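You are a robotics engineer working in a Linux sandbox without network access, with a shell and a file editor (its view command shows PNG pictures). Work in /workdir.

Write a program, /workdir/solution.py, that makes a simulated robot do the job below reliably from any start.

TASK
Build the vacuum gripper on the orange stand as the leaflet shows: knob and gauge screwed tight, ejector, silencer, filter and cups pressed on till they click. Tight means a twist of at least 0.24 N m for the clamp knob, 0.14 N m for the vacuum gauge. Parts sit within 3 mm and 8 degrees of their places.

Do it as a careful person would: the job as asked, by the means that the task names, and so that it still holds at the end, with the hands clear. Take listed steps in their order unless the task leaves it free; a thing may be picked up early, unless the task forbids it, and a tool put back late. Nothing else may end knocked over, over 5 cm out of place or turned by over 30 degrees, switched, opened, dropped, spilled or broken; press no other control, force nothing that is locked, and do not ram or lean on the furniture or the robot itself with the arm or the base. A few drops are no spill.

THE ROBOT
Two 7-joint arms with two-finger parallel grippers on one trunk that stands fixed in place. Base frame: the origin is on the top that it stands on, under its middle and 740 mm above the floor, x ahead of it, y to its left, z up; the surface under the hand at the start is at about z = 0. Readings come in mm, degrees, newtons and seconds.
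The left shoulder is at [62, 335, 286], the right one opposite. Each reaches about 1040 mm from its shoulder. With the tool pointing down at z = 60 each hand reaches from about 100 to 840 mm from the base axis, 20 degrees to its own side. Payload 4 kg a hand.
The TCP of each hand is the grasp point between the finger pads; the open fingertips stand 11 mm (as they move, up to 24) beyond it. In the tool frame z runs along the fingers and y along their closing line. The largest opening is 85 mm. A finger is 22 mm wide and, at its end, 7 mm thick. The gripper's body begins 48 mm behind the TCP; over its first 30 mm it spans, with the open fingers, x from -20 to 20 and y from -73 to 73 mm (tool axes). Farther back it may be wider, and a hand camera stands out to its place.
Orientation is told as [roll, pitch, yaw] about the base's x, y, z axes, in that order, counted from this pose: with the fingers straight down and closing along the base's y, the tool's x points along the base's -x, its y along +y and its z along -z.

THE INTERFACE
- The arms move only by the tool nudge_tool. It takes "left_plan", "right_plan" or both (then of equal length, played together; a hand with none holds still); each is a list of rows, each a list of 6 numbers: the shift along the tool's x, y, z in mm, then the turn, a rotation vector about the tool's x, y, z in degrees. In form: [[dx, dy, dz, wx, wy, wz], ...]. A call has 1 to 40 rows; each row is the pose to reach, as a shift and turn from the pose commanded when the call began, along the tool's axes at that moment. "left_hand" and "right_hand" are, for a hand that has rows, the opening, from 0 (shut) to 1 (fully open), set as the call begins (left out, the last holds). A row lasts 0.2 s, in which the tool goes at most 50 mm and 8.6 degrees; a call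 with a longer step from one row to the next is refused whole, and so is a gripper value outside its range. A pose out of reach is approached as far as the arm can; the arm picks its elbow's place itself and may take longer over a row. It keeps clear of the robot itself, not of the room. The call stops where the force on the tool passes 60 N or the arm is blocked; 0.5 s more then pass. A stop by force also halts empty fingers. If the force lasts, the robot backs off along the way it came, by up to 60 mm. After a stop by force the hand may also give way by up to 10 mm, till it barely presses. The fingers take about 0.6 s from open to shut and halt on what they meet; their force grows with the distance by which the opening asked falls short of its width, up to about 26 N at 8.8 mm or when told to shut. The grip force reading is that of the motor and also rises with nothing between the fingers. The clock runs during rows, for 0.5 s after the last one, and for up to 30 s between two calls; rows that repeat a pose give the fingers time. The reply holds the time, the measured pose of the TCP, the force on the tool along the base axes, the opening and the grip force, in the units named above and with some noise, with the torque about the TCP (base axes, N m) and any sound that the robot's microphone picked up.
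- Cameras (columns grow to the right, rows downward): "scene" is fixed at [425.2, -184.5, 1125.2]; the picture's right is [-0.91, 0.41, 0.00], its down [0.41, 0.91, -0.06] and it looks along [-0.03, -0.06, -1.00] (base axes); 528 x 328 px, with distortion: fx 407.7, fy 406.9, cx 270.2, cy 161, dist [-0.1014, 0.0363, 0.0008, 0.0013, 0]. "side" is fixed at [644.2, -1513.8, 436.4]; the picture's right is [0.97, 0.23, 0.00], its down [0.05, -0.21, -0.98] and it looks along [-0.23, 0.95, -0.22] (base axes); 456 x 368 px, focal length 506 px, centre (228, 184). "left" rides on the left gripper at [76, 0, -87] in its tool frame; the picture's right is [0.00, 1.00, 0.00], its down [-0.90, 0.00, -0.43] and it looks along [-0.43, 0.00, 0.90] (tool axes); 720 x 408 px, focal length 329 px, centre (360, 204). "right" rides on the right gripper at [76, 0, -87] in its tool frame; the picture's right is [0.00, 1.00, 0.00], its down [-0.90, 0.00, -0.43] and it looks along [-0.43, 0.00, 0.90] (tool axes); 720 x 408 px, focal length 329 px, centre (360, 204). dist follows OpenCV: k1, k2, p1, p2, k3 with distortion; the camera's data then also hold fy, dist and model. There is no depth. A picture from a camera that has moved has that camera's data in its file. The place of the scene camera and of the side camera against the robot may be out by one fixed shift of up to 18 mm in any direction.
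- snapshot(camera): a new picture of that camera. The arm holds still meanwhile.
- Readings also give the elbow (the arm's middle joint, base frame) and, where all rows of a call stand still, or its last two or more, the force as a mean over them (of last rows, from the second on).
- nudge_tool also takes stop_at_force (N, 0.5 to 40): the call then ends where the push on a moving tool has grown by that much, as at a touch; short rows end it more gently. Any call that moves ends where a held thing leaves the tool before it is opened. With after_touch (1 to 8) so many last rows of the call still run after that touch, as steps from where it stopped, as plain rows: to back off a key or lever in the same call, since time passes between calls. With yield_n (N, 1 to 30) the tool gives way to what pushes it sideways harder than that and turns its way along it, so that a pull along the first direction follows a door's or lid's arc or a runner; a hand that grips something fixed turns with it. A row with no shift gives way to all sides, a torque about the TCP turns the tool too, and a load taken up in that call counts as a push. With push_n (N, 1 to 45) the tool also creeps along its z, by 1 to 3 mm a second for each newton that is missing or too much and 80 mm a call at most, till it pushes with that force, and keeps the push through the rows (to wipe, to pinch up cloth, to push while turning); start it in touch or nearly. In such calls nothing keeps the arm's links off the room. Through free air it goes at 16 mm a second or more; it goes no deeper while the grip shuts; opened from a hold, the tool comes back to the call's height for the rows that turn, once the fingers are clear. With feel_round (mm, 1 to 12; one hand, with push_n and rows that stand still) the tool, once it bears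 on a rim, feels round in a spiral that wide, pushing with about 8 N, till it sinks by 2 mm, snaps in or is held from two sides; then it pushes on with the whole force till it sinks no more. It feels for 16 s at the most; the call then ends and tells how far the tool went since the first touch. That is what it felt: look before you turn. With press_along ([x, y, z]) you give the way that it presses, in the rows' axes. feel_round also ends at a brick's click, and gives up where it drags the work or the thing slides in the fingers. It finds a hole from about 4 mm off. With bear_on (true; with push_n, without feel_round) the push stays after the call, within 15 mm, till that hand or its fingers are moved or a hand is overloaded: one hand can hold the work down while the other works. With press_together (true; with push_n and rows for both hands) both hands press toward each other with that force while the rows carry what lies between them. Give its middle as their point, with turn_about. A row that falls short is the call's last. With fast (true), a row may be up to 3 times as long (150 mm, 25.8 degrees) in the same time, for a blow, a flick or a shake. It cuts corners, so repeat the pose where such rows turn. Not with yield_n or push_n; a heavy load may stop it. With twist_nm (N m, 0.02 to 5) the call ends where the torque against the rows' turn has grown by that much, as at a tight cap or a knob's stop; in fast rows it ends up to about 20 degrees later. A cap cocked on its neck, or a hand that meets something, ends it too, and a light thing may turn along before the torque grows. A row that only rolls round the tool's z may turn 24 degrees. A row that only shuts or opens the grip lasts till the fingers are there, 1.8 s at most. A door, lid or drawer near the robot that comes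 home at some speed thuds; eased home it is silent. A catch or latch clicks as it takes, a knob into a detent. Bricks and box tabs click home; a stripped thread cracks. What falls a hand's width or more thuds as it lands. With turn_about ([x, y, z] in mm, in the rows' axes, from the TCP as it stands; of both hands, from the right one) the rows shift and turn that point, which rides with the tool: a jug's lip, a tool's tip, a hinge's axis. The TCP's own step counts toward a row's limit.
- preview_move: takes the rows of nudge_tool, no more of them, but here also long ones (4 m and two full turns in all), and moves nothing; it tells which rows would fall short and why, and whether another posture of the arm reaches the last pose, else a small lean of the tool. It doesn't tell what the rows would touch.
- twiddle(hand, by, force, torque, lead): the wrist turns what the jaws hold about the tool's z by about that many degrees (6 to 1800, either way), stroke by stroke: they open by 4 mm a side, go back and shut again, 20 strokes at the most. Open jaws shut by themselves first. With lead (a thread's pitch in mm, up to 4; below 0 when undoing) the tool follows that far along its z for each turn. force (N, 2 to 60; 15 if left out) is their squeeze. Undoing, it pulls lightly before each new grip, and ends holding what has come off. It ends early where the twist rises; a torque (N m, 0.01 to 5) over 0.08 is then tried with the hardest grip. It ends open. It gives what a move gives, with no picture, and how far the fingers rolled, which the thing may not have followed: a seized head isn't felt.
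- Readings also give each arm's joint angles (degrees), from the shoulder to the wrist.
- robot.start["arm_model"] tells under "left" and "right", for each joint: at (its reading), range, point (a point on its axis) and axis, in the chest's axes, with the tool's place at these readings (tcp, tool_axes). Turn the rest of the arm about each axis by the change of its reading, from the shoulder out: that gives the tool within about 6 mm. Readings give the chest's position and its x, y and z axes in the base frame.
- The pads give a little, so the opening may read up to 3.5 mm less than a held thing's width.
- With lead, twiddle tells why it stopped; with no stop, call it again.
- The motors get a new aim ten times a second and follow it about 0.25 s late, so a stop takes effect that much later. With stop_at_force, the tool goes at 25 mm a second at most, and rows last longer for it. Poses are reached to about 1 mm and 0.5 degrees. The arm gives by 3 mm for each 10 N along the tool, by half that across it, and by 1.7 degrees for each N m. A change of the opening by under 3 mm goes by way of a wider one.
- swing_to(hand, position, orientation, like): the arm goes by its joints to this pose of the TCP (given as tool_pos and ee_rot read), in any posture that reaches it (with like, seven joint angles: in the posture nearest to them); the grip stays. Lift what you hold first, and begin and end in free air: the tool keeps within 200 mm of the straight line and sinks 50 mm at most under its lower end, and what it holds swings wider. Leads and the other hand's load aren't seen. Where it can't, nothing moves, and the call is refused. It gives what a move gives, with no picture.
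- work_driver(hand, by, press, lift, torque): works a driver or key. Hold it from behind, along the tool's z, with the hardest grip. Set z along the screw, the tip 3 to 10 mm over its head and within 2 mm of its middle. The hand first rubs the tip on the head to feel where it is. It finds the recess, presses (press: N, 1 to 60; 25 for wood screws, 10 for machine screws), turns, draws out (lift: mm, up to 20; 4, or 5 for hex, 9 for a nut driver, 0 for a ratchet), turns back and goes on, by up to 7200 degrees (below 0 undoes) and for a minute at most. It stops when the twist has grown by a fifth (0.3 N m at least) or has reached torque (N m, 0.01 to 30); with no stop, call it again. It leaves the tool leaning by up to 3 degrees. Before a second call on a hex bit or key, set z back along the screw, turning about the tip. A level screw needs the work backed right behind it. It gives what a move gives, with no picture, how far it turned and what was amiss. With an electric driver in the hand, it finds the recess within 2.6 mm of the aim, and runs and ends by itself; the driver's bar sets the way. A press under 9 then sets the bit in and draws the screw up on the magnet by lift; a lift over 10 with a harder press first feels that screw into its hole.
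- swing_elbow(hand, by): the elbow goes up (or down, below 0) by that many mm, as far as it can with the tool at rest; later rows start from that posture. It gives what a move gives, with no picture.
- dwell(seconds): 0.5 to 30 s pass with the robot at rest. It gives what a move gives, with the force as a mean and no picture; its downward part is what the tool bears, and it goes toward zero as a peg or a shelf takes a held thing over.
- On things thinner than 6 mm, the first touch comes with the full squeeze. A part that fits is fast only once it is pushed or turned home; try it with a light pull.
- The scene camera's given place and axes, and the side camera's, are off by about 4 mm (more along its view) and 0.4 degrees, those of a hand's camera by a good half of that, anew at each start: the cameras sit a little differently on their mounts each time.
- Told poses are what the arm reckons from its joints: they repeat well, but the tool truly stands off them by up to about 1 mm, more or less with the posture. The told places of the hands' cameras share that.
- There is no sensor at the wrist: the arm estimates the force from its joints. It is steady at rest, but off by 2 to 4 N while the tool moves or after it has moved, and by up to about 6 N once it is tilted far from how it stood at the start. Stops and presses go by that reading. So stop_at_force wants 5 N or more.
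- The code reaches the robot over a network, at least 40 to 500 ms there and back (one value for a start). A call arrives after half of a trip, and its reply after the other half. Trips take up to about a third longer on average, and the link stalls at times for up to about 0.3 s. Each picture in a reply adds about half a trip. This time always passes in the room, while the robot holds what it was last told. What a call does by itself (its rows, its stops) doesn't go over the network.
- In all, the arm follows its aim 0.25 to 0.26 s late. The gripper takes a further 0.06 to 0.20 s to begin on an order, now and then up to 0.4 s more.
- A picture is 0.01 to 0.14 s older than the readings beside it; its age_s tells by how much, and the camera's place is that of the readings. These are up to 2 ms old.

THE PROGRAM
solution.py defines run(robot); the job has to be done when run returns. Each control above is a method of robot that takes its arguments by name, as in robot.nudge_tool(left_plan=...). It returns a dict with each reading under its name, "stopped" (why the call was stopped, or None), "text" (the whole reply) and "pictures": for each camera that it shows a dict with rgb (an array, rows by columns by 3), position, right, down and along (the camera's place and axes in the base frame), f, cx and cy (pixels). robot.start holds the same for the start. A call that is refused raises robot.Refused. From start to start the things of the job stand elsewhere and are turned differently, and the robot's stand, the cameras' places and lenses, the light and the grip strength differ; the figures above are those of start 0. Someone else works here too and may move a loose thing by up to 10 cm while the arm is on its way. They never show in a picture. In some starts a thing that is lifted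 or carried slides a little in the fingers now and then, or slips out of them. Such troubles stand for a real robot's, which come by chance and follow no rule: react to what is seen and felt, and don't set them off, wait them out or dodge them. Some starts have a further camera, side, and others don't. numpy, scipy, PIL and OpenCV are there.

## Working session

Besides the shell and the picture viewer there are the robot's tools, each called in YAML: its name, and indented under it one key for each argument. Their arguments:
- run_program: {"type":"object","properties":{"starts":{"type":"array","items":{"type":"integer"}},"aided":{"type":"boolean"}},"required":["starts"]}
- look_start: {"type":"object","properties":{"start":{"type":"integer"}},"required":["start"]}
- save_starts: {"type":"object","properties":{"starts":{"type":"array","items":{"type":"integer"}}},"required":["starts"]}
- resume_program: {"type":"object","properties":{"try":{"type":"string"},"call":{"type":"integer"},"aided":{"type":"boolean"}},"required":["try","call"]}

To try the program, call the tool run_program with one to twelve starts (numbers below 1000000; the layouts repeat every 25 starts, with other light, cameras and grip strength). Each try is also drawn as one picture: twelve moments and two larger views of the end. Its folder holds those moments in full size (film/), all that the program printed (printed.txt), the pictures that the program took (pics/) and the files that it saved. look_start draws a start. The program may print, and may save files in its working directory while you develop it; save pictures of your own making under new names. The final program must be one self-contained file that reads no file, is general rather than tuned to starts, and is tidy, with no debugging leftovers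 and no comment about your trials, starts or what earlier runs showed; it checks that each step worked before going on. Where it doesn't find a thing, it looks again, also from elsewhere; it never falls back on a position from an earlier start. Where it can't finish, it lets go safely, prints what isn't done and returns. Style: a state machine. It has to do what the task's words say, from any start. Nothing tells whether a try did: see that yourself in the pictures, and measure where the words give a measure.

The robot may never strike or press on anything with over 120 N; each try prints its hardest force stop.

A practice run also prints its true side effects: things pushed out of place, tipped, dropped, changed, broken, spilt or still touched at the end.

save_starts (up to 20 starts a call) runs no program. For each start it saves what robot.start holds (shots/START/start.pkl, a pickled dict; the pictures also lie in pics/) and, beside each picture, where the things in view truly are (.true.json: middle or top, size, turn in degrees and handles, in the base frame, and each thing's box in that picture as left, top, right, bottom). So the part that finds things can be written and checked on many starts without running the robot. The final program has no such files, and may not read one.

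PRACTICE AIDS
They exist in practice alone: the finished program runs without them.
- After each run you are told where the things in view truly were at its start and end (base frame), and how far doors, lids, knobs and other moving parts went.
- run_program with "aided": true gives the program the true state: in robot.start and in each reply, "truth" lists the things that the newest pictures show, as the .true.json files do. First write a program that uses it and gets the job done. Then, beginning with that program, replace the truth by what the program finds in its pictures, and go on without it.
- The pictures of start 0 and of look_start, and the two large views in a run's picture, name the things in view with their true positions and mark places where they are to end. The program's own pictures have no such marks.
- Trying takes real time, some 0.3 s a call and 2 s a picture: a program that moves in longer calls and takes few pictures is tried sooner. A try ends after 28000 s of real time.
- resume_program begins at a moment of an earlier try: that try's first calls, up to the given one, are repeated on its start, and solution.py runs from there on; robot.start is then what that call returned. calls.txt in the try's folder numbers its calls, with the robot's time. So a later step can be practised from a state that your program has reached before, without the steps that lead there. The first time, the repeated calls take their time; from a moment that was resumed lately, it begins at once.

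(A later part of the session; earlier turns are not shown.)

```bash
cd /workdir && cat src/f_sight.py src/g_arm.py
```

```text
# ---------------------------------------------------------------- pictures

RING = 4.0  # how far round a thing the picture has to show something else


def ramp(values, low, high):
    """Runs from -1 at low to 1 at high."""
    return np.clip((values - low) * (2 / (high - low)) - 1, -1, 1)


def tones(colours):
    """Lightness, and red and blue against green, from the logarithms of colours."""
    return colours.mean(-1), colours[..., 0] - colours[..., 1], colours[..., 2] - colours[..., 1]


class View:
    """A picture of a hand camera. Its hiders are the robot's own parts that stood in front of it."""

    def __init__(self, picture, pose, hiders=()):
        self.rgb = picture["rgb"]
        self.size = np.array(self.rgb.shape[1::-1])
        self.focal, self.centre = picture["f"], np.array([picture["cx"], picture["cy"]], float)
        self.pose, self.hiders = pose, list(hiders)
        self.tool = self.paints = self.cover = self.ground = None

    @cached_property
    def image(self):
        return cv2.GaussianBlur(self.rgb.astype(np.float32), (0, 0), 0.6)

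    @property
    def eye(self):
        return self.pose[:3, 3]

    def project(self, points):
        local = (points - self.eye) @ self.pose[:3, :3]
        return self.centre + self.focal * local[..., :2] / np.maximum(local[..., 2:], 1.0)

    def rays(self, pixels):
        flat = (np.asarray(pixels, float) - self.centre) / self.focal
        return unit(np.concatenate([flat, np.ones_like(flat[..., :1])], -1) @ self.pose[:3, :3].T)

    def contains(self, pixels, border=3):
        return ((pixels > border) & (pixels < self.size - 1 - border)).all(-1)

    def shows(self, points, hiders=()):
        """Which points are in the picture with nothing in front of them."""
        shown = self.contains(self.project(points))
        offsets = points[shown] - self.eye
        depth, _ = cast_all([*self.hiders, *hiders], self.eye, unit(offsets))
        shown[shown] = depth > np.linalg.norm(offsets, axis=1) - 0.7
        return shown

    def table_colour(self):
        """The logarithm of the colour that prevails on the table right in front of the robot."""
        points = grid(np.arange(100, 400, 6), np.arange(-400, 400, 6), [0.0])
        columns, rows = self.project(points[self.shows(points)]).astype(int).T
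        colours = np.log(self.image[rows, columns] + 6)
        return np.median(colours - colours[:, 1:2], axis=0) + np.median(colours[:, 1])

    def judge_paints(self, table_colour):
        """Rates each pixel from -1 to 1 for each paint, by its colour against the table around it."""
        colours = np.log(self.image + 6) - table_colour.astype(np.float32)
        coarse = cv2.resize(colours, tuple(self.size // 6), interpolation=cv2.INTER_AREA)
        local = np.zeros_like(coarse)
        for width in (40, 10):
            light, red, blue = tones(coarse - local)
            plain = ((np.hypot(red, blue) < 0.07) & (np.abs(light) < 0.2 + width / 80)).astype(np.float32)
            total = cv2.GaussianBlur(coarse * plain[..., None], (0, 0), width) + 0.02 * local
            local = total / (cv2.GaussianBlur(plain, (0, 0), width)[..., None] + 0.02)
        light, red, blue = tones(colours - cv2.resize(local, tuple(self.size)))
        rules = {
            TABLE: (ramp(np.hypot(red, blue) + 0.1 * np.minimum(light, 0), 0.11, 0.05), ramp(light, -0.9, -0.6)),
            WOOD: (ramp(red, 0.05, 0.13), ramp(red, 0.45, 0.33), ramp(blue + red, -0.25, -0.12), ramp(blue, 0, -0.06)),
            ORANGE: (ramp(red, 0.28, 0.42), ramp(blue + red, -0.1, 0.1), 0.4 + 0.6 * ramp(blue + red, 0.72, 0.58)),
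            RED: (ramp(red, 0.3, 0.5), ramp(blue + red, 0.1, 0.3), 0.5 + 0.5 * ramp(blue + red, 0.45, 0.62)),
            BLUE: (ramp(blue, 0.27, 0.42), ramp(light, -1.1, -0.8)),
            GREEN: (ramp(red, -0.15, -0.3), ramp(blue, 0.15, 0)),
            BRASS: (ramp(blue + red, -0.12, -0.28), ramp(red, -0.2, -0.05)),
            BLACK: (ramp(light - 2 * np.clip(blue, 0, 0.15), -0.6, -0.9), ramp(red, 0.35, 0.2), ramp(blue, -0.4, -0.2)),
            WHITE: (ramp(blue - red + 0.2 * np.maximum(light, 0), 0.06, 0.14), ramp(light, -0.75, -0.45),
                    ramp(np.abs(blue), 0.33, 0.25), ramp(np.abs(red), 0.25, 0.17)),
            SHINY: (0 * light,)}
        self.paints = np.stack([np.min(rules[paint], axis=0) for paint in sorted(rules)]).astype(np.float32)

    def window(self, body, margin=0.0):
        """The corners of a box of pixels round the body."""
        corners = body.shape.middle + (body.shape.half + margin) * grid(*[(-1, 1)] * 3)
        pixels = self.project(carry(body.pose, corners))
        return pixels.min(0), pixels.max(0)

    def expect(self, bodies):
        """Notes for every other pixel how far off these bodies or the hiders are, and their paint."""
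        self.cover = np.full(self.size[::-1] // 2, np.inf, np.float32)
        self.ground = np.full(self.size[::-1] // 2, TABLE, np.uint8)
        for body in [*self.hiders, *bodies]:
            self.expect_also(body)

    def expect_also(self, body):
        low, high = (np.clip(corner / 2 + edge, 0, self.size // 2).astype(int)
                     for corner, edge in zip(self.window(body), (0, 1)))
        columns, rows = grid(np.arange(low[0], high[0]), np.arange(low[1], high[1])).T
        depth, paint = body.cast(self.eye, self.rays(2 * np.c_[columns, rows] + 0.5))
        first = depth < self.cover[rows, columns]
        self.cover[rows[first], columns[first]], self.ground[rows[first], columns[first]] = depth[first], paint[first]

    def gains(self, pixels, paint, depth):
        """How much better than the expected paints the pixels fit this one, and the most that they could."""
        columns, rows = np.moveaxis(np.clip(pixels + 0.5, 0, self.size - 1).astype(int), -1, 0)
        ground = self.ground[rows // 2, columns // 2]
        counts = self.contains(pixels, 1) & (self.cover[rows // 2, columns // 2] > depth) & (ground != paint)
        gain = (self.paints[paint, rows, columns] - self.paints[ground, rows, columns]) / 2
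        return gain * counts, np.where((ground == SHINY) | (paint == SHINY), 0.5, 1.0) * counts

    def rate(self, body, offsets, samples):
        """Per offset of the body, for its own pixels and for those round it: gain, weight in sight, whole weight."""
        sums = np.zeros((len(offsets), 2, 3))
        low, high = self.window(body, RING)
        distance = np.linalg.norm(body.middle - self.eye)
        if (high < 0).any() or (low > self.size).any() or (high - low).max() > 3 * self.size[0]:
            return sums
        step = max(1.0, math.sqrt(np.prod(high - low)) / samples)
        axes = [np.arange(a, b, step) for a, b in zip(low.round(), high)]
        pixels = grid(*axes)
        rays = self.rays(pixels)
        depth, paint = body.cast(self.eye, rays)
        weight = np.where(paint == SHINY, 0.4, 1.0)
        white = paint == WHITE
        if white.any():
            facing_up = body.distance(self.eye + rays[white] * depth[white, None] + 0.5 * UP) / 0.5
            weight[white] = np.clip(2 * facing_up - 0.4, 0.1, 1)
        width = 2 * max(1, round(RING * self.focal / distance / step)) + 1
        spread = cv2.dilate(paint.astype(np.uint8).reshape(len(axes[0]), -1), np.ones((width, width), np.uint8)).ravel()
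        moves = self.project(body.middle + offsets)[:, None] - self.project(body.middle)
        own, ring = paint > 0, (paint == 0) & (spread > 0)
        gain, most = self.gains(pixels[own] + moves, paint[own], depth[own] - 1)
        sums[:, 0] = np.c_[gain @ weight[own], most @ weight[own], np.full(len(offsets), weight[own].sum())]
        gain, most = self.gains(pixels[ring] + moves, spread[ring], distance - body.shape.half.min())
        sums[:, 1] = np.c_[-gain.sum(1), most.sum(1), np.full(len(offsets), ring.sum())]
        return sums * step ** 2

    def nearest_edges(self, pixels, normals, reach):
        """How far along each normal the picture has an edge, and how much that edge counts."""
        steps = np.arange(-reach - 1, reach + 1.01, 0.5)
        profile = 0
        for aside in (-1, 0, 1):
            places = pixels + aside * normals[:, ::-1] * (1, -1)
            places = (places[:, None] + normals[:, None] * steps[:, None]).astype(np.float32)
            profile += cv2.remap(self.image, places, None, cv2.INTER_CUBIC, borderMode=cv2.BORDER_REPLICATE) / 3
        slope = np.linalg.norm(profile[:, 2:] - profile[:, :-2], axis=2)
        before, peak, after, steps = slope[:, :-2], slope[:, 1:-1], slope[:, 2:], steps[2:-2]
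        merit = ((peak >= after) & (peak > before)) * np.sqrt(peak) * np.exp(-0.5 * (steps / reach) ** 2)
        best = np.arange(len(pixels)), merit.argmax(1)
        bend = np.minimum(before[best] - 2 * peak[best] + after[best], -1e-6)
        offsets = steps[best[1]] + np.clip(0.25 * (before[best] - after[best]) / bend, -0.5, 0.5)
        return offsets, np.clip((peak[best] - 3) / 15, 0, 1) * (merit[best] > 0)


def edge_equations(view, bodies, hiders, anchor, reach):
    """Per visible edge point: its pixels per step of the anchor, its offset and its weight."""
    edges = []
    for body in bodies:
        found = body.shape.edges(carry(inverse(body.pose), view.eye))
        edges.append(np.c_[carry(body.pose, found[:, :3]), found[:, 3:] @ body.pose[:3, :3].T])
    edges = np.vstack(edges)
    points, directions = np.hsplit(edges[view.shows(edges[:, :3], [*bodies, *hiders])], 2)
    if not len(points):
        return np.zeros((0, 8))
    pixels = view.project(points)
    normals = unit(view.project(points + 0.1 * directions) - pixels)[:, ::-1] * (1, -1)
    axes = anchor[:3, :3].T
    moves = [*axes, *(np.radians(np.cross(axis, points - anchor[:3, 3])) for axis in axes)]
    rates = [((view.project(points + 0.01 * move) - pixels) * normals).sum(1) * 100 for move in moves]
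    return np.column_stack([*rates, *view.nearest_edges(pixels, normals, reach)])


def fit_edges(views, bodies, spread, reaches, hiders=(), anchor=None):
    """Moves the bodies as one till their edges lie on those in the views.

    The spread tells how far they may be expected to shift and turn, in the anchor's axes.
    Returns the move, as a pose to put in front of theirs, and the share of the edges that were found.
    """
    anchor = bodies[0].pose if anchor is None else anchor
    stiffness = np.diag(1 / np.maximum(spread, 1e-3) ** 2)
    total, move, share = np.zeros(6), np.eye(4), 0.0
    for reach in reaches:
        moved = [Body(body.shape, move @ body.pose) for body in bodies]
        rows = np.vstack([edge_equations(view, moved, hiders, move @ anchor, reach) for view in views])
        if len(rows) < 8:
            return move, 0.0
        rates, offsets, weights = rows[:, :6], rows[:, 6], rows[:, 7]
        step = np.zeros(6)
        for _ in range(8):
            trust = weights / (1 + (4 * (rates @ step - offsets) / reach) ** 2)
            step = np.linalg.solve(rates.T @ (trust[:, None] * rates) + stiffness,
                                   rates.T @ (trust * offsets) - stiffness @ total)
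        total += step
        move = anchor @ shift(*total[:3]) @ turn(*total[3:]) @ inverse(anchor)
        share = float(np.mean(np.sqrt(weights) * (np.abs(rates @ step - offsets) < 0.8)))
    return move, share


def calibrate_lens(pictures):
    """The camera's true pose in the tool's axes, from where the open fingers show in its pictures."""
    pads = Body(pad_shape(FULL_OPENING), np.eye(4))
    move, _ = fit_edges([View(picture, LENS) for picture in pictures], [pads], (2.5, 2.5, 5, 0.2, 0.2, 0.2),
                        (16, 12, 8, 6, 4, 3, 2, 2, 1.5), anchor=LENS)
    return inverse(move) @ LENS


# ---------------------------------------------------------------- the arms

NO_BALLS = np.zeros((0, 4))
STILL = [0.0] * 6
GIVE = 0.3  # mm that the arm gives along the tool for each newton


class Trouble(Exception):
    """The step in hand can't go on as planned."""


class Refusal(Trouble):
    """The robot wouldn't make a move."""


class Link:
    """The line to the robot. It keeps the newest readings, and whether the last catch heard took or came apart."""

    def __init__(self, robot):
        self.robot, self.reading = robot, robot.start
        self.clicked = False

    def call(self, control, **arguments):
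        try:
            self.reading = getattr(self.robot, control)(**arguments)
        except self.robot.Refused as refusal:
            raise Refusal(f"{control} was refused: {refusal}") from refusal
        for heard in re.findall(r"heard:.*", self.reading["text"]):
            for sound in re.findall(r"snap|click|pop", heard):
                self.clicked = sound != "pop"
        return self.reading


class Arm:
    """One arm with its hand and camera. Its aim is the pose that it was last told to take."""

    def __init__(self, link, name):
        start = link.robot.start
        self.link, self.name = link, name
        self.chain = Chain(start["arm_model"][name], frame(np.array(start["chest axes"]).T, start["chest position"]))
        self.side = float(np.sign(self.chain.shoulder[1]))
        self.aim = self.pose
        self.lens, self.table_colour = LENS, None

    def read(self, what):
        return np.array(self.link.reading[f"{self.name}_{what}"], float)

    @property
    def pose(self):
        rotation = Rotation.from_euler("xyz", self.read("ee_rot"), degrees=True).as_matrix()
        return frame(rotation, self.read("tool_pos")) @ DOWNWARD

    @property
    def opening(self):
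        return float(np.clip(self.read("width"), 0, FULL_OPENING))

    def reaches(self, pose, slack=4.0):
        return self.chain.slack(self.chain.solve(pose)) > slack

    def beside_shoulder(self, outward, distance, height):
        """A pose that points down, so many degrees outward from straight ahead, the camera away from the shoulder."""
        return shift(*self.chain.shoulder[:2], height) @ turn(z=self.side * outward) @ shift(distance) @ turn(x=180)

    def balls(self, joints, carried):
        """Balls that amply fill the arm's links, and those of what it carries (given in tool axes)."""
        points, _, tool = self.chain.forward(joints)
        links = np.r_[np.linspace(points[1], points[3], 8)[4:], np.linspace(points[3], points[5], 7)[1:]]
        return np.r_[np.c_[links, np.full(len(links), 75.0)], carry_balls(tool, carried)]

    def bodies(self, joints=None):
        """The arm as an obstacle for the other one."""
        points, _, tool = self.chain.forward(self.read("joint angles") if joints is None else joints)
        links = [Body(Shape([drum(-55, np.linalg.norm(end - start) + 55, 60, SHINY)]), along(start, end - start))
                 for start, end in (points[[1, 3]], points[[3, 5]])]
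        return [*links, Body(WHOLE_HAND, tool)]

    def nudge(self, rows, opening=None, **options):
        """Plays rows that lie on one line, and keeps track of the aim."""
        options[f"{self.name}_plan"] = np.array(rows, float).tolist()
        if opening is not None:
            options[f"{self.name}_hand"] = min(opening / FULL_OPENING, 1.0)
        reply = self.link.call("nudge_tool", **options)
        last = np.array(rows[-1], float)
        if reply["stopped"]:
            last *= np.clip(difference(self.aim, self.pose)[:3] @ last[:3] / max(last[:3] @ last[:3], 1e-9), 0, 1)
        self.aim = self.aim @ shift(*last[:3]) @ turn(*last[3:])
        if "now the measured" in reply["text"] or np.linalg.norm(difference(self.aim, self.pose)) > 8:
            self.aim = self.pose
        return reply

    def glide(self, target, step=30.0, rest=1, **options):
        """Goes to the target in a straight line."""
        way = difference(self.aim, target)
        count = max(1, math.ceil(np.linalg.norm(way[:3]) / step), math.ceil(np.linalg.norm(way[3:]) / 7))
        return self.nudge([way * min(row / count, 1) for row in range(1, count + rest + 1)], **options)

    def grip(self, opening):
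        return self.nudge([STILL], opening)

    def feel_round(self):
        """Feels straight down and round about for a hole, then eases off."""
        force = 11
        reply = self.nudge([STILL] * 3, push_n=force, press_along=(-self.aim[2, :3]).tolist(), feel_round=4)
        if "now the measured" not in reply["text"]:
            self.aim = lifted(self.pose, -GIVE * force)
            self.glide(self.pose, rest=0)

    def swing(self, target):
        orientation = Rotation.from_matrix((target @ DOWNWARD)[:3, :3]).as_euler("xyz", degrees=True)
        reply = self.link.call("swing_to", hand=self.name, position=target[:3, 3].tolist(),
                               orientation=orientation.tolist(), like=self.chain.solve(target).tolist())
        arrived = np.linalg.norm(difference(target, self.pose)) < 5
        self.aim = target if arrived else self.pose
        if not arrived:
            raise Trouble(f"the {self.name} arm didn't get there: {reply['stopped']}")
        return reply

    def waypoints(self, target):
        """Poses along the direct way to the target, but at other heights, drawn in or swung towards straight ahead."""
        shoulder = shift(*self.chain.shoulder[:2])
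        for joints in np.linspace(self.read("joint angles"), self.chain.solve(target), 4):
            tool = inverse(shoulder) @ self.chain.forward(joints)[2]
            for height, inward, ahead in grid((130, 170, 220, 280, 360, 440), (0, 90, 180), (0, 25)):
                pose = shift(*-inward * unit(tool[:2, 3]), height - tool[2, 3]) @ tool
                pose = shoulder @ turn(z=-math.copysign(ahead, tool[1, 3])) @ pose
                if self.reaches(pose):
                    yield pose

    def sweep(self, start, end, carried):
        """Balls that fill the room which a swing takes, or None if it would stray too far from the straight line."""
        postures = np.linspace(start, end, 1 + math.ceil(np.abs(end - start).max() / 3))
        path = np.array([self.chain.forward(joints)[2][:3, 3] for joints in postures])
        chord = np.linspace(path[0], path[-1], 20)
        if np.linalg.norm(path[:, None] - chord, axis=2).min(1).max() > 170 or path[:, 2].min() < chord[:, 2].min() - 40:
            return None
        return np.vstack([self.balls(joints, carried) for joints in postures])

    def route(self, target, obstacles, load, barred):
        """The poses to swing through on a short, low way to the target that keeps well clear, or None.

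        Barred are swings, by the joints at their two ends, that the robot has refused.
        """
        carried = np.r_[hand_balls(self.opening), load]
        poses = [self.aim, target, *self.waypoints(target)]
        stops = [self.read("joint angles"), *map(self.chain.solve, poses[1:])]
        ends = np.vstack([self.balls(joints, carried) for joints in stops[:2]])
        gaps = {body: clearance(ends, [body], 22.0) - 2 for body in obstacles}

        @cache
        def passable(first, second):
            if any(np.abs(np.r_[stops[first], stops[second]] - swing).max() < 10 for swing in barred):
                return False
            balls = self.sweep(stops[first], stops[second], carried)
            return balls is not None and all(clearance(balls, [body], gap) >= gap for body, gap in gaps.items())

        def cost(first, second):
            return 1 + np.abs(stops[first] - stops[second]).max() / 90 + poses[second][2, 3] / 150

        queue, waiting = [(0.0, 0.0, [0, 0])], set(range(len(poses)))
        while queue:
            _, spent, way = heapq.heappop(queue)
            before, last = way[-2:]
            if last in waiting and (last == 0 or passable(last, last) and passable(before, last)):
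                if last == 1:
                    return [poses[index] for index in way[2:]]
                waiting.remove(last)
                for index in waiting:
                    total = spent + cost(last, index)
                    heapq.heappush(queue, (total + (index != 1) * cost(index, 1), total, [*way, index]))
        return None

    def picture(self):
        return self.link.robot.snapshot(camera=self.name)["pictures"][self.name]

    def view(self, picture, hiders):
        """The view in a picture that was taken where the hand now is."""
        axes = np.array([picture["right"], picture["down"], picture["along"]]).T
        tool = frame(Rotation.from_matrix(axes @ LENS[:3, :3].T).as_matrix(), self.read("tool_pos"))
        view = View(picture, tool @ self.lens, [Body(finger_shape(self.opening), tool), *hiders])
        view.tool = tool
        return view

    def outlook(self, tool):
        """A view that tells what the camera would take in with the hand open at this pose."""
        return View(self.link.robot.start["pictures"][self.name], tool @ LENS, [Body(finger_shape(FULL_OPENING), tool)])
```

```bash
cd /workdir && cat src/h_find.py src/i_world.py
```

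```text
# ---------------------------------------------------------------- finding things

CELL = 3.0
MAP_X, MAP_Y = np.arange(-150, 850, CELL), np.arange(-850, 850, CELL)
GOOD, CERTAIN = 0.5, 0.68

BOARD = Shape([box(0, 305, 210, 0.6, SHINY)])
FOOT = Shape([box(0, 2, 210, 96.5, SHINY, y=96.5, edges="")])
WALL = Shape([box(0, 1500, 1500, 200, SHINY, y=393, edges="")])


def leaflet_bodies(pose):
    """The leaflet, its foot and the wall, from the middle of its bottom edge; y points at the wall."""
    return [Body(BOARD, pose @ turn(x=-30)), Body(FOOT, pose), Body(WALL, pose)]


def find_leaflet(views, stand):
    """The leaflet's pose: that which best parts the table from what stands behind it."""
    eyes, rays, table = [], [], []
    for view in views:
        pixels = grid(*(np.arange(5, size, 9) for size in view.size))
        pixels = pixels[np.isinf(view.cover[pixels[:, 1] // 2, pixels[:, 0] // 2])]
        eyes.append(np.tile(view.eye, (len(pixels), 1)))
        rays.append(view.rays(pixels))
        table.append(view.paints[[TABLE, WOOD]][:, pixels[:, 1], pixels[:, 0]].max(0))
    eyes, rays, table = np.vstack(eyes) - stand.pose[:3, 3], np.vstack(rays), np.concatenate(table)
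    floor = eyes - rays * eyes[:, 2:] / rays[:, 2:]
    lean = turn(x=-30)[:3, :3]

    def merit(yaw, back, asides):
        axes = turn(z=yaw)[:3, :3]
        x, y, _ = (floor @ axes - (0, back, 0)).T
        start, way = (eyes @ axes - (0, back, 0)) @ lean, rays @ axes @ lean
        across, _, height = (start - way * start[:, 1:2] / way[:, 1:2]).T
        across = np.where((way[:, 1] > 0) & (height < 305), across, np.inf)
        hidden = (y > 193) | (y > 0) & ((np.abs(x - asides[:, None]) < 210) | (np.abs(across - asides[:, None]) < 210))
        return -(hidden @ (table + 0.3))

    best = np.array([-90.0, 150.0, 0.0])
    for steps, counts in (((6, 20, 20), (13, 5, 10)), ((2, 6, 6), (3, 3, 3)), ((0.7, 2, 2), (2, 2, 2))):
        yaws, backs, asides = (middle + step * np.arange(-n, n + 1) for middle, step, n in zip(best, steps, counts))
        merits = [merit(yaw, back, asides) for yaw, back in grid(yaws, backs)]
        best = grid(yaws, backs, asides)[np.argmax(merits)]
    return shift(*stand.pose[:2, 3]) @ turn(z=best[0]) @ shift(best[2], best[1])


def map_table(views):
    """For each cell of the map: how far it lies inside the outline of what the views show of the table."""
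    points = grid(MAP_X, MAP_Y, [0.0])
    gain, most = np.sum([view.gains(view.project(points), BLUE, np.linalg.norm(points - view.eye, axis=1) - 15)
                         for view in views], axis=0)
    bare = (gain < -0.7 * most).astype(np.uint8).reshape(len(MAP_X), -1)
    count, labels, sizes, _ = cv2.connectedComponentsWithStats(cv2.erode(bare, np.ones((3, 3), np.uint8)))
    inside = np.zeros_like(bare)
    if count > 1:
        cv2.fillConvexPoly(inside, cv2.convexHull(np.argwhere(labels == 1 + sizes[1:, 4].argmax())[:, ::-1]), 1)
    return CELL * cv2.distanceTransform(inside, cv2.DIST_L2, 5)


def spots(views, kind, region, level):
    """Places within the region where a paint of this kind shows that nothing known accounts for, best first."""
    (x, y), radius = region
    xs, ys = MAP_X[np.abs(MAP_X - x) < radius + 60], MAP_Y[np.abs(MAP_Y - y) < radius + 60]
    found = []
    for paint, height, size in kind.marks:
        points = grid(xs, ys, [level + height])
        total, count = np.zeros((2, len(xs), len(ys)))
        for view in views:
            distance = np.linalg.norm(points - view.eye, axis=1)
            gain, most = view.gains(view.project(points), paint, distance - 15)
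            total += (np.maximum(gain, 0) / distance ** 3).reshape(total.shape)
            count += ((most > 0) / distance ** 3).reshape(total.shape)
        inner, outer = (cv2.GaussianBlur(total, (0, 0), size * part / CELL)
                        / (cv2.GaussianBlur(count, (0, 0), size * part / CELL) + 1e-10) for part in (0.5, 1.5))
        merit = (inner - 1.2 * outer) * (count > 0)
        width = 2 * int(size / CELL) + 1
        for i, j in np.argwhere((merit > 0.04) & (merit == cv2.dilate(merit, np.ones((width, width), np.uint8)))):
            if apart((xs[i], ys[j]), (x, y)) < radius:
                found.append((merit[i, j], xs[i], ys[j]))
    return [np.array(spot[1:]) for spot in sorted(found, reverse=True)]


def resting(kind, place, yaw, tilt, level=0.0):
    """The pose of a thing that rests with its middle over the place. Its x is the side that is uppermost."""
    pose = turn(z=yaw) @ turn(y=-tilt)
    middle = carry(pose, kind.shape.middle)
    return shift(place[0] - middle[0], place[1] - middle[1], level + kind.shape.depth_along(-pose[2, :3])) @ pose


@dataclass
class Ground:
    """What things may stand on: a level plane and the furniture on it."""
    level: float
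    furniture: list

    def levels(self, kind, place, doubt):
        """The heights that a thing may stand on, whose place is known to within the doubt."""
        levels = {self.level}
        for support in self.furniture if kind.grips and not self.level else ():
            x, y, _ = carry(inverse(support.pose), (*place[:2], 0))
            base, post = support.shape.solids[:2]
            outside = max(abs(x) - base.a, abs(y) - base.b)
            if support.kind is REST and kind is WASHER and math.hypot(x, y) < 8 + doubt:
                return {post.z1}
            if outside < -doubt:
                return {base.z1}
            if outside < doubt:
                levels.add(base.z1)
        return levels


def qualities(views, body, offsets, slack=False):
    """From 0 to 1, how well the views show the body at each of a square of offsets.

    With slack, each view may put the body one offset further, since no two of them agree exactly.
    """
    rated = np.array([view.rate(body, offsets, 24) for view in views])
    if slack and len(views) > 1:
        side, steps = math.isqrt(len(offsets)), grid((0, -1, 1), (0, -1, 1))
        for sums in rated:
            gain = np.pad(sums[:, :, 0].sum(1).reshape(side, side), 1, constant_values=-np.inf)
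            choice = np.argmax([np.roll(gain, -step, (0, 1))[1:-1, 1:-1].ravel() for step in steps], axis=0)
            sums[:] = (sums + 2 * sums[np.arange(len(offsets)) + steps[choice] @ (side, 1)]) / 3
    gain, seen = rated[..., 0].sum(0), rated[..., 1].sum(0)
    whole = rated[rated[:, :, 0, 1].max(1).argmax(), ..., 2]
    shares = gain / (np.maximum(seen, (0.65, 0.5) * whole) + 10)
    return 0.7 * shares.min(1) + 0.3 * shares.max(1)


def best_fit(views, kind, place, tilt, level):
    """The thing of this kind and tilt that best fits the views near the place."""
    span = 360 / (kind.sides or (2 if kind is SLEEVE and tilt == LYING else 1))
    yaw_step = 15 if kind.sides else {0: 0, LEANING: 45, INVERTED: 0}.get(tilt, 30)
    yaws = np.arange(0, span, yaw_step or span)
    step, count = max(3.0, kind.shape.reach / 12), 4 if kind.shape.reach < 60 else 6
    for stage in range(3):
        offsets = grid(*[step * np.arange(-count, count + 1)] * 2, [0.0])
        rated = np.array([qualities(views, Body(kind.shape, resting(kind, place, yaw, tilt, level)), offsets, stage > 0)
                          for yaw in yaws])
        turned, moved = np.unravel_index(rated.argmax(), rated.shape)
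        place, yaw, quality = place + offsets[moved, :2], yaws[turned], rated.max()
        if quality < 0.15:
            break
        step, count, yaw_step = max(step / 2, 1.0), 3 - stage, yaw_step / 2
        yaws = np.unique(yaw + yaw_step * np.arange(-1, 2))
    return Thing.at(kind, resting(kind, place, yaw, tilt, level), quality)


def polish(views, thing, hiders):
    """Brings a thing's edges onto those in the views, and tells what share of them it found."""
    tilt = tilt_of(thing.pose)
    lean = 8 if 5 < tilt < 45 else 0
    yaw = 6 if thing.kind.sides or 45 < tilt < 135 else 0
    scale = max(view.focal / np.linalg.norm(view.eye - thing.middle) for view in views)
    move, share = fit_edges(views, [thing], (3, 3, 0.5 + lean / 3, lean, lean, yaw),
                            (1.5 + 2 * scale, 1.5 + scale, 2, 1.5), hiders, shift(*thing.middle))
    thing.pose = move @ thing.pose
    return share


def key_merit(views, kind, pose, hiders):
    """How clearly the views show the holes and pins that tell a thing's sides apart, where this pose has them."""
    key, rest = (Body(Shape(solids), pose) for solids in (kind.shape.solids[-kind.keys:], kind.shape.solids[:-kind.keys]))
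    rows = np.vstack([edge_equations(view, [key], [rest, *hiders], pose, 2) for view in views])
    return float(np.sum(rows[:, 7] * (np.abs(rows[:, 6]) < 1.2)) / (len(rows) + 20))


def orient(views, thing, hiders):
    """The thing with its edges fitted, and turned by its sides till its holes and pins are where the views show them."""
    kind, options = thing.kind, []
    for yaw in range(0, 360, 360 // kind.sides if kind.keys else 360):
        for slide in (0, -8, 8) if kind is FRAME else (0,):
            option = Thing.at(kind, thing.pose @ turn(z=yaw) @ shift(slide))
            option.quality = (thing.quality + polish(views, option, hiders)) / 2
            key = kind.keys and key_merit(views, kind, option.pose, hiders)
            options.append((option.quality + key + 0.02 * (not options), option))
    return max(options, key=lambda pair: pair[0])[1]


def recognise(views, kind, place, ground, hiders):
    """The thing of this kind that best fits the views near the place, however it lies, by its paints and its edges."""
    point = np.r_[place, ground.level + 10]
    views = sorted((view for view in views if view.contains(view.project(point), -40)),
                   key=lambda view: np.linalg.norm(view.eye - point))[:4]
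    best, promise = Thing.at(kind, shift(*point), 0.0), 0.0
    for tilt in kind.tilts if views else ():
        for level in ground.levels(kind, place, 14):
            thing = best_fit(views, kind, place, tilt, level)
            promise = max(promise, thing.quality)
            if thing.quality > 0.3:
                thing = orient(views, thing, hiders)
                thing.quality -= {0: 0.0, LEANING: 0.07}.get(tilt, 0.02)
                thing.quality -= 0.08 * (level not in ground.levels(kind, thing.middle, 3))
                thing.quality -= 0.03 * max(-2 - clearance(thing.balls(), ground.furniture), 0)
                best = max(best, thing, key=lambda thing: thing.quality)
        if promise < 0.05 or best.quality > 0.78:
            break
    return best


# ---------------------------------------------------------------- what is where

EVERYWHERE = ((300.0, 0.0), 850.0)
LITTER = Body(Shape([box(-400, 30, 2000, 2000, TABLE)]), np.eye(4))   # the table and what may lie on it unseen
PLINTH = Body(Shape([drum(0, 94, 50, SHINY), box(92, 107, 96, 27, SHINY, x=-22)]), np.eye(4))
MAST = Body(Shape([drum(0, 900, 35, SHINY)]), shift(0, 0, 100) @ turn(y=-18))   # with the berth that the robot gives it
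ARM_BASE = Shape([drum(0, 160, 50, SHINY), drum(160, 340, 56, SHINY)])


def levelled(pose, height):
    return shift(pose[0, 3], pose[1, 3], height) @ turn(z=heading(pose[:, 0]))


class World:
    """What the robot has seen of its table, and how many steps of the leaflet are done."""

    def __init__(self, arms):
        self.trunk = [PLINTH, MAST, *(Body(ARM_BASE, shift(*arm.chain.shoulder[:2])) for arm in arms)]
        self.room = list(self.trunk)
        self.furniture, self.loose = [], []
        self.stand = self.leaflet = self.frame_pose = None
        self.inland_map = np.zeros((len(MAP_X), len(MAP_Y)))
        self.done = 0

    def seat(self, step):
        """The pose of a step's part once it is home."""
        on_stand = self.stand.pose @ shift(*LEAFLET[1].place)
        frame_pose = on_stand if self.frame_pose is None else self.frame_pose
        if step.kind is FRAME:
            return frame_pose
        return (self.stand.pose if step.base is STAND else frame_pose) @ shift(*step.place)

    def assembly(self, steps):
        return [Thing.at(step.kind, self.seat(step)) for step in LEAFLET[:steps]]

    def bodies(self, without=None):
        return [*self.room, *self.furniture, *self.assembly(self.done), *(p for p in self.loose if p is not without)]

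    def missing(self, held=None):
        """How many of each kind are still needed and not known to be anywhere."""
        return (Counter(step.kind for step in LEAFLET[self.done:])
                - Counter(part.kind for part in [*self.loose, held] if part))

    def inland(self, places):
        """How far inside the table's edge these places are."""
        cells = (np.asarray(places)[..., :2] - (MAP_X[0], MAP_Y[0])) / CELL
        rows, columns = np.moveaxis(np.clip(cells, 0, np.array(self.inland_map.shape) - 1).astype(int), -1, 0)
        return self.inland_map[rows, columns]

    def expect(self, views, held=None):
        for view in views:
            view.expect([*self.bodies(), *filter(None, [held])])

    def detect(self, views, wanted, region, level=0.0, least=GOOD):
        """Finds the wanted number of each kind in the region, or one more if it is plain; the views then expect them."""
        ground, known, candidates, found = Ground(level, self.furniture), self.bodies(), [], []
        for kind, count in wanted.items():
            tried = []
            for place in [p for p in spots(views, kind, region, level) if self.inland(p) > 4][:2 * count + 4]:
                if sum(thing.quality > CERTAIN for thing in tried) >= max(count, 1):
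                    break
                if all(apart(place, thing.middle) > kind.shape.half[1] or thing.quality < GOOD for thing in tried):
                    tried.append(recognise(views, kind, place, ground, known))
                    tried[-1].quality -= 0.1 * (not kind.sides and clearance(tried[-1].balls(), self.room) < 12)
            candidates += tried
        for thing in sorted(candidates, key=lambda thing: -thing.quality):
            count = sum(other.kind is thing.kind for other in found)
            if (thing.quality > (least if count < wanted[thing.kind] else CERTAIN) and count <= wanted[thing.kind]
                    and clearance(thing.balls(), [*known, *found]) > -5):
                found.append(thing)
        for view, thing in itertools.product(views, found):
            view.expect_also(thing)
        return found

    def find_stand(self, views):
        """Finds the stand and the leaflet behind it, and tells whether that worked."""
        self.expect(views)
        self.inland_map = map_table(views)
        self.furniture = self.detect(views, {STAND: 1}, EVERYWHERE)
        if self.furniture:
            self.stand = self.furniture[0]
            pose = find_leaflet(views, self.stand)
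            move, _ = fit_edges(views, leaflet_bodies(pose)[:1], (6, 6, 0, 0, 0, 1.5), (6, 4, 3, 2), anchor=pose)
            self.leaflet = move @ pose
            self.room += leaflet_bodies(self.leaflet)
        return bool(self.furniture)

    def find_furniture(self, views):
        """Finds the trays, and which way the stand is turned; its pin is likeliest away from the leaflet."""
        self.expect(views)
        polish(views, self.stand, self.room)
        for kind in (WIDE_TRAY, NARROW_TRAY, REST):
            self.furniture += self.detect(views, {kind: 1}, EVERYWHERE, least=0.35)
        self.stand.pose = max((self.stand.pose @ turn(z=yaw) for yaw in range(0, 360, 90)), key=lambda pose: (
            key_merit(views, STAND, pose, self.room) + 0.1 * pose[:, 1] @ self.leaflet[:, 1]))

    def confirm(self, view, part):
        """Whether a close view agrees with where the part is thought to be. If so, the part is fitted to it."""
        others = self.bodies(part)
        view.expect(others)
        gain, seen, whole = view.rate(part, np.zeros((1, 3)), 24)[0, 0]
        if seen < 0.3 * whole:
            return gain >= 0
        offsets = grid(*[np.arange(-6, 6.1, 1.5)] * 2, [0.0])
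        rated = qualities([view], part, offsets) - 0.02 * np.linalg.norm(offsets, axis=1)
        fits = [replace(part, pose=shift(*offset) @ part.pose) for offset in (np.zeros(3), offsets[rated.argmax()])]
        share, fit = max(((polish([view], fit, others), fit) for fit in fits), key=lambda pair: pair[0])
        fit.quality = max((rated.max() + share) / 2, share - 0.1)
        if fit.quality < 0.75:
            rival = recognise([view], part.kind, part.middle[:2], Ground(0.0, self.furniture), others)
            fit = rival if rival.quality > fit.quality + 0.06 else fit
        if fit.quality < 0.45 + 0.1 * seen / whole or abs(tilt_of(fit.pose) - tilt_of(part.pose)) > 10:
            return False
        part.pose, part.quality = (orient([view], fit, others) if part.kind.keys else fit).pose, fit.quality
        return True

    def update(self, views, region, held=None):
        """Forgets the loose parts that the views miss, and adds those that have turned up in the region."""
        loose, self.loose = self.loose, []
        self.expect(views, held)
        offsets = grid(*[np.arange(-4.0, 5, 2)] * 2, [0.0])
        for part in loose:
            gain, _, whole = np.array([view.rate(part, offsets, 16)[:, 0] for view in views]).T
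            if gain.sum(1).max() >= -0.1 * whole.max():
                self.loose.append(part)
        for view, part in itertools.product(views, self.loose):
            view.expect_also(part)
        missing = self.missing(held)
        kinds = dict.fromkeys(step.kind for step in LEAFLET[self.done:])
        self.loose += self.detect(views, {kind: 1 for kind in kinds if kind.sides and missing[kind]}, region)
        self.loose += self.detect(views, {kind: missing[kind] for kind in kinds if not kind.sides}, region)

    def find_fallen(self, views):
        """Adds the missing parts that have fallen onto what is built so far."""
        tier = min(self.done, 2)
        support, level = [self.stand, *self.assembly(tier)][-1], LEAFLET[tier].place[2]
        self.expect(views)
        found = self.detect(views, self.missing(), (self.stand.middle[:2], 120), level, least=0.62)
        self.loose += [part for part in found if support.distance([(*part.middle[:2], level)])[0] < 2]

    def refit(self, view, steps, hiders=()):
        """Fits the stand, and the frame if it is among so many steps, to a close view of them."""
        reaches, mounted = (8, 5, 3, 2, 1.5), self.assembly(steps)
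        self.stand.pose, self.frame_pose = levelled(self.stand.pose, 0), None
        move, _ = fit_edges([view], [self.stand], (1.5, 1.5, 0.6, 0, 0, 0.7), reaches, [*mounted, *self.loose, *hiders])
        self.stand.pose = move @ self.stand.pose
        if steps > 1:
            pose = levelled(mounted[1].pose, LEAFLET[1].place[2])
            move, _ = fit_edges([view], [Body(FRAME.shape, pose)], (2, 2, 0.6, 0, 0, 3), (12, *reaches),
                                [*mounted[2:], *hiders])
            self.frame_pose = move @ pose

    def measure(self, view, step):
        """The share of its edges that the view shows of the step's part on its pin, and its height over its seat."""
        fits = []
        for height in np.arange(0, step.entry + 3, 5):
            move, share = fit_edges([view], [Body(step.kind.shape, lifted(self.seat(step), height))],
                                    (0.6, 0.6, 3, 0, 0, 3 * bool(step.kind.sides)), (6, 4, 3, 2, 1.5), self.bodies())
            fits.append((share - 0.05 * (height > 0), height + move[2, 3]))
        return max(fits)
```

```bash
cd /workdir && cat src/j_plan.py
```

```text
# ---------------------------------------------------------------- planning

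LOOK_RISE = 62.0   # the hand looks at a part from this far off its grasp
HOVER = 9.0        # and at a pin with the part this high above it
LIFT = 12.0        # a part is first lifted straight up by this much, off any peg
OVER = turn(z=180)
RIGHTING = {0: [0], LYING: [40, 50], INVERTED: [130, 140]}   # the slants of the holds that go on from each tilt


@dataclass(eq=False)
class Plan:
    """One trip of a part: to its step of the leaflet or, with no step, to another place on the table."""
    arm: Arm
    part: Thing
    start: np.ndarray   # the part's pose, rolled to suit the hold
    hold: np.ndarray    # the tool's pose in the part's axes
    back: np.ndarray    # the direction from which the hand comes
    width: float        # of the part between the fingers
    opening: float
    tilt: float         # of the part when it is put down
    gap: float          # round the hand at the grasp
    cost: float
    goal: np.ndarray = None
    step: Step = None

    @property
    def grasp(self):
        return self.start @ self.hold

    def short_of_grasp(self, distance):
        return shift(*self.back * distance) @ self.grasp


def settled(kind, pose):
    """The thing as it will come to rest when it is let go at this pose, just over the table."""
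    tilt = min(kind.tilts, key=lambda tilt: abs(tilt - tilt_of(pose)))
    return Thing.at(kind, resting(kind, carry(pose, kind.shape.middle), heading(pose[:, 1]) - 90, tilt))


def wide_opening(kind):
    """The opening for a look at a part, which keeps the fingers out of the picture."""
    return min(max(kind.width + 20, 56), FULL_OPENING)


def tip_height(tool, opening):
    return carry(tool, grid((-11, 11), (-opening / 2 - 7, opening / 2 + 7), [tip_length(opening)]))[:, 2].min()


def straight_hold(kind):
    return shift(z=kind.tip + tip_length(kind.width)) @ DOWNWARD


@cache
def slanted_hold(kind, grip, slant, tilts):
    """The best hold on this grip, at a slant to the part's axis, whose tips clear the table at these tilts, or None."""
    if slant == 0:
        return straight_hold(kind)
    tips = grid(np.arange(-12.0, 13), [0.0], np.arange(-4, kind.shape.height + 5))
    across, _, upward = turn(y=slant)[:3, :3].T
    pad = carry(turn(y=slant), grid(np.arange(-11, 12, 2), [grip.width / 2], np.arange(-1, 30, 2)))
    clear = kind.shape.distance((tips[:, None] + pad).reshape(-1, 3)).reshape(len(tips), -1).min(1) > -0.6
    for tilt in tilts:
        up = turn(y=tilt)[:3, 2]
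        clear &= tips @ up - 11 * abs(across @ up) > (-3 if kind is WASHER else 1.6) - kind.shape.depth_along(-up)
    band = grid([0.0], [0.0], np.linspace(grip.low, grip.high, 12)) - tips[:, None]
    depth = np.minimum(band @ upward, 11 - np.abs(band @ across))
    contact = clear * (np.clip(depth / 3, 0, 1) + np.clip(depth / 100, 0, 1)).mean(1)
    if contact.max() * (grip.high - grip.low) < 2.5:
        return None
    return shift(*tips[contact.argmax()]) @ turn(y=slant) @ DOWNWARD @ shift(z=-tip_length(grip.width))


def ways_to_hold(part, slants):
    """Yields the part's pose, rolled or turned end for end where that looks the same, a hold, its width and next tilt."""
    kind, tilt = part.kind, tilt_of(part.pose)
    lying = 45 < tilt < 135
    rolls = [0] if lying else np.arange(0, 360, 360 / (kind.sides or 24))
    poses = [part.pose]
    if kind is SLEEVE and lying:
        poses.append(part.pose @ shift(z=kind.shape.height) @ turn(x=180))
    for slant in (slant for slant in slants if abs(slant - tilt) < 53):
        goal = 0 if slant <= 50 else LYING if slant <= 140 else INVERTED
        holds = ((slanted_hold(kind, grip, slant, (round(tilt) * (tilt > 45), goal)), grip.width) for grip in kind.grips)
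        for hold, width in [pair for pair in holds if pair[0] is not None][:1]:
            for pose, roll, side in itertools.product(poses, rolls, (hold, hold @ OVER) if slant % 180 else (hold,)):
                yield (pose, turn(z=roll) @ side, width, goal) if kind.sides else (pose @ turn(z=roll), side, width, goal)


class Planner:
    """Chooses grasps, and places for the parts, that the arms can reach without touching anything else."""

    def __init__(self, arms, world):
        self.arms, self.world = arms, world
        self.parking = {}
        self.failures = []

    def other(self, arm):
        return self.arms[arm is self.arms[0]]

    def choose_parking(self):
        """For each arm, the pose farthest to its side that keeps clear of the wall."""
        for arm in self.arms:
            poses = [arm.beside_shoulder(outward, 260, 480) for outward in (70, 40, 10, -20, -50)]
            hand = hand_balls(FULL_OPENING)
            self.parking[arm] = max(poses, key=lambda pose: clearance(carry_balls(pose, hand), self.world.room, 50))

    def obstacles(self, arm, without=None, steps=0):
        """All that the arm has to keep clear of, with the other arm parked and at least so many steps done."""
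        other = self.other(arm)
        return [*self.world.bodies(without), *self.world.assembly(steps)[self.world.done:],
                *other.bodies(other.chain.solve(self.parking[other]))]

    def blame(self, arm, tool):
        """How often this pose of the tool, or one that is only rolled from it, has led to trouble."""
        ways = [difference(pose, tool) for culprit, pose in self.failures if culprit is arm]
        return sum(1.0 if abs(way[5]) < 35 else 0.4 for way in ways if np.linalg.norm(way[:5]) < 15)

    def leeway(self, arm, tool, opening, obstacles, way=LOOK_RISE * UP, far_opening=None):
        """The gap round the hand as it comes to the pose from so far off; below zero where it can't."""
        joints = [arm.chain.solve(pose) for pose in (tool, shift(*way) @ tool)]
        if min(map(arm.chain.slack, joints)) < 5 or tip_height(tool, opening) < 0.4 or self.blame(arm, tool) >= 2:
            return -1.0
        hand = hand_balls(opening)
        balls = [arm.balls(joints[0], hand), arm.balls(joints[1], hand_balls(far_opening or opening)),
                 *(carry_balls(shift(*offset) @ tool, hand) for offset in np.linspace(LIFT * UP, way, 4, endpoint=False))]
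        bulky = balls[0][balls[0][:, 3] > 12]
        slabs = [body for body in obstacles if body in self.world.furniture]
        balls = np.vstack(balls)
        return min(clearance(balls, [body for body in obstacles if body not in slabs], 12) - 1.5,
                   2 * clearance(balls, slabs, 6) - 1, (clearance(balls, self.world.trunk, 40) - 8) / 3,
                   (bulky[:, 2] - bulky[:, 3]).min() - 6)

    def effort(self, arm, tool):
        """A small cost for a long way from where the arm is, and a large one for a pose that failed before."""
        way = difference(arm.aim, tool)
        cost = min(np.linalg.norm(way[:2]) / 60, 2) + min(np.linalg.norm(way[3:]) / 20, 1)
        cost += np.abs(arm.chain.solve(tool) - arm.read("joint angles")).max() / 100
        cost += max(15 - arm.chain.slack(arm.chain.solve(tool)), 0) / 3
        return cost + 12 * self.blame(arm, tool)

    def grasps(self, part, slants, arms=None, steps=0):
        """Yields the ways to pick the part up."""
        for arm in arms or self.arms:
            obstacles = self.obstacles(arm, part, steps)
            for pose, hold, width, tilt in ways_to_hold(part, slants):
                tool = pose @ hold
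                if not arm.reaches(tool) or clearance(carry_balls(tool, hand_balls(width + 14)), [part]) < 3:
                    continue
                lean, far_opening = angle_between(tool[:3, 2], -UP), wide_opening(part.kind)
                for play in (14, 8):
                    gap, back = self.leeway(arm, tool, width + play, obstacles, LOOK_RISE * UP, far_opening), UP
                    if gap < 6 and lean > 20:
                        aslant = self.leeway(arm, tool, width + play, obstacles, -LOOK_RISE * tool[:3, 2], far_opening)
                        gap, back = (aslant, -tool[:3, 2]) if aslant > gap + 0.5 else (gap, UP)
                    if gap > (2 if play > 8 else 0):
                        gap = gap if play > 8 else min(gap, 2)
                        outlook = arm.outlook(shift(*LOOK_RISE * back) @ tool)
                        cost = self.effort(arm, tool) - gap + (14 - play) / 2 + lean / 10 - 10 * part.quality
                        cost += 8 * (not outlook.shows(part.middle[None], obstacles)[0])
                        yield Plan(arm, part, pose, hold, back, width, width + play, tilt, gap, cost)
                        break

    def mounting(self, arm, step, hold):
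        """The best pose to bring a part that is held like this home in, or None."""
        seat, obstacles = self.world.seat(step), self.obstacles(arm, steps=LEAFLET.index(step))
        options = []
        for yaw in [0] if step.kind.sides else range(0, 360, 15):
            tool = seat @ turn(z=yaw) @ hold
            gap = self.leeway(arm, lifted(tool, 2), step.kind.width + 10, obstacles, (step.entry + HOVER) * UP)
            if gap > 0:
                outside = apart(carry(tool, LENS[:3, 3]), self.world.stand.middle) / 40
                options.append((self.effort(arm, tool) + outside - gap, yaw))
        return seat @ turn(z=min(options)[1]) if options else None

    def mount(self, parts, step, steps=0, arms=None):
        """Yields the plans that take one of the parts straight to its step, best first."""
        plans = [plan for part in parts if tilt_of(part.pose) < 45 for plan in self.grasps(part, [0], arms, steps)]
        goals = {}
        for plan in sorted(plans, key=lambda plan: plan.cost):
            key = plan.arm, plan.hold.tobytes()
            if key not in goals:
                goals[key] = self.mounting(plan.arm, step, plan.hold)
            if goals[key] is not None:
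                yield replace(plan, goal=goals[key], step=step)

    def free_place(self, plan, avoid=()):
        """A pose on the open table, far from what is to be avoided, from which the plan's part can go on, or None."""
        kind, world, steps = plan.part.kind, self.world, len(LEAFLET)
        obstacles = self.obstacles(plan.arm, plan.part, steps)
        places = grid(np.arange(110.0, 600, 20), np.arange(-600.0, 600, 20), [25.0])
        free = np.min([body.distance(places + height * UP) for body in obstacles for height in (-20, 30)], axis=0)
        free = np.min([free, *(body.distance(places) - 35 for body in avoid)], axis=0)
        free = np.minimum(free - kind.shape.half[:2].min(), world.inland(places) - 90)
        costs = np.linalg.norm(places - plan.part.middle, axis=1) + np.linalg.norm(places - world.stand.middle, axis=1)
        costs -= 5 * np.minimum(free, 60)
        step = next(step for step in LEAFLET[world.done:] if step.kind is kind)
        mounters = [arm for arm in self.arms if kind.sides or self.mounting(arm, step, straight_hold(kind)) is not None]
        best, easiest = None, 0.0
        for place in places[free > 24][np.argsort(costs[free > 24])][:200]:
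            for yaw in heading(plan.start[:, 1]) - 90 + np.array([0, 30, -30, 60, -60, 90, -90, 135, -135, 180]):
                goal = resting(kind, place, yaw, plan.tilt)
                there = settled(kind, goal)
                goal = lifted(goal, max(0.5 - tip_height(goal @ plan.hold, plan.width), 0))
                tool = goal @ plan.hold
                if (self.leeway(plan.arm, tool, plan.opening, obstacles) > 5 and self.effort(plan.arm, tool) < 12
                        and clearance(there.balls(), obstacles) > 18):
                    for later in (self.grasps(there, RIGHTING[plan.tilt], None, steps) if plan.tilt
                                  else self.mount([there], step, steps, mounters)):
                        ease = min(later.gap / 8, later.arm.chain.slack(later.arm.chain.solve(later.grasp)) / 20)
                        if ease >= 1:
                            return goal
                        if ease > easiest:
                            best, easiest = goal, ease
                    if not plan.tilt and not kind.sides:
                        break
        return best

    def move(self, part, avoid=()):
        """A plan that puts the part on the open table: upright, a stage nearer to that or, at the least, as it is."""
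        for slants in ([0], [15, 30, 40, 50], [130, 140], [90, 70, 110], [180, 165, 150]):
            tried = set()
            for plan in sorted(self.grasps(part, slants), key=lambda plan: plan.cost):
                key = plan.arm, round(tilt_of(plan.hold)), plan.hold[2, 0] > 0
                if key not in tried:
                    tried.add(key)
                    plan.goal = self.free_place(plan, avoid)
                    if plan.goal is not None:
                        return plan
        return None

    def in_the_way(self, part):
        """Whether the part would hinder the plate or the frame, or be hard to get at once they are on."""
        if part.kind.sides or apart(part.middle, self.world.stand.middle) > 230:
            return False
        if clearance(part.balls(), self.world.assembly(2)) < 22:
            return True
        steps = max(index for index, step in enumerate(LEAFLET) if step.kind is part.kind)
        slants = RIGHTING[LYING * round(tilt_of(part.pose) / LYING)]
        now, later = (max((plan.gap for plan in self.grasps(part, slants, steps=n)), default=-1) for n in (0, steps))
        return later < 6 and (later < 0 or later < now - 0.5)

    def next_plan(self):
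        """What to carry next: a part that is in the way, the next step's part, or one that hinders its grasp."""
        world, step = self.world, LEAFLET[self.world.done]
        if step.kind in (PLATE, FRAME):
            nearest = sorted(world.loose, key=lambda part: min(apart(part.middle, arm.aim[:2, 3]) for arm in self.arms))
            plan = next(filter(None, map(self.move, filter(self.in_the_way, nearest))), None)
            if plan:
                return plan
        parts = [part for part in world.loose if part.kind is step.kind]
        crowded = [*parts, Thing.at(step.kind, world.seat(step))] if parts else []
        neighbours = [other for other in world.loose if other not in parts and clearance(other.balls(), crowded, 50) < 50]
        plans = itertools.chain(self.mount(parts, step), map(self.move, parts),
                                (self.move(other, crowded) for other in neighbours))
        return next(filter(None, plans), None)

    def lookouts(self, region, height, views):
        """Yields arms and poses to look from, till the views, which the caller adds to, show the region well."""
        (x, y), radius = region
        spacing = min(radius / 7, 35)
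        cells = grid(np.arange(x - radius, x + radius, spacing), np.arange(y - radius, y + radius, spacing), [16.0])
        reach = np.min([np.linalg.norm(cells - arm.chain.shoulder, axis=1) for arm in self.arms], axis=0)
        fixed = [*self.world.room, *self.world.furniture, *self.world.assembly(self.world.done)]
        open_cells = np.min([body.distance(cells) for body in fixed], axis=0) > 5
        cells = cells[(np.linalg.norm(cells[:, :2] - (x, y), axis=1) < radius) & (reach < 790) & (cells[:, 0] > -40)
                      & open_cells & (carry(inverse(self.world.leaflet), cells)[:, 1] < 193)]

        def sight(view):
            near = np.clip(2.6 - np.linalg.norm(cells - view.eye, axis=1) / (0.65 * (height + 87)), 0, 1)
            return near * view.shows(cells, fixed)

        options, stride = [], min(radius, 150)
        for arm in self.arms:
            obstacles = self.obstacles(arm)
            for px, py, yaw in grid(np.arange(130, 600, stride), np.arange(-570, 600, stride), range(0, 360, 45)):
                pose = shift(px, py, height) @ turn(z=yaw) @ DOWNWARD
                if (apart((px, py), (x, y)) < radius + 60 and arm.reaches(pose, 12) and clearance(
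                        arm.balls(arm.chain.solve(pose), hand_balls(FULL_OPENING)), obstacles, 40) >= 40):
                    options.append((arm, pose, sight(arm.outlook(pose))))
        for _ in range(10):
            seen = sum(map(sight, views), np.zeros(len(cells)))
            need = np.clip(1.7 - seen, 0, None) * np.where(self.world.inland(cells) > 0, 1, np.clip(0.5 - seen, 0, 1))
            gains = [np.minimum(need, adds) @ need / (1 + self.effort(arm, pose) / 8) for arm, pose, adds in options]
            if max(gains, default=0) < 0.008 * len(cells) + 1:
                return
            yield options.pop(int(np.argmax(gains)))[:2]
```

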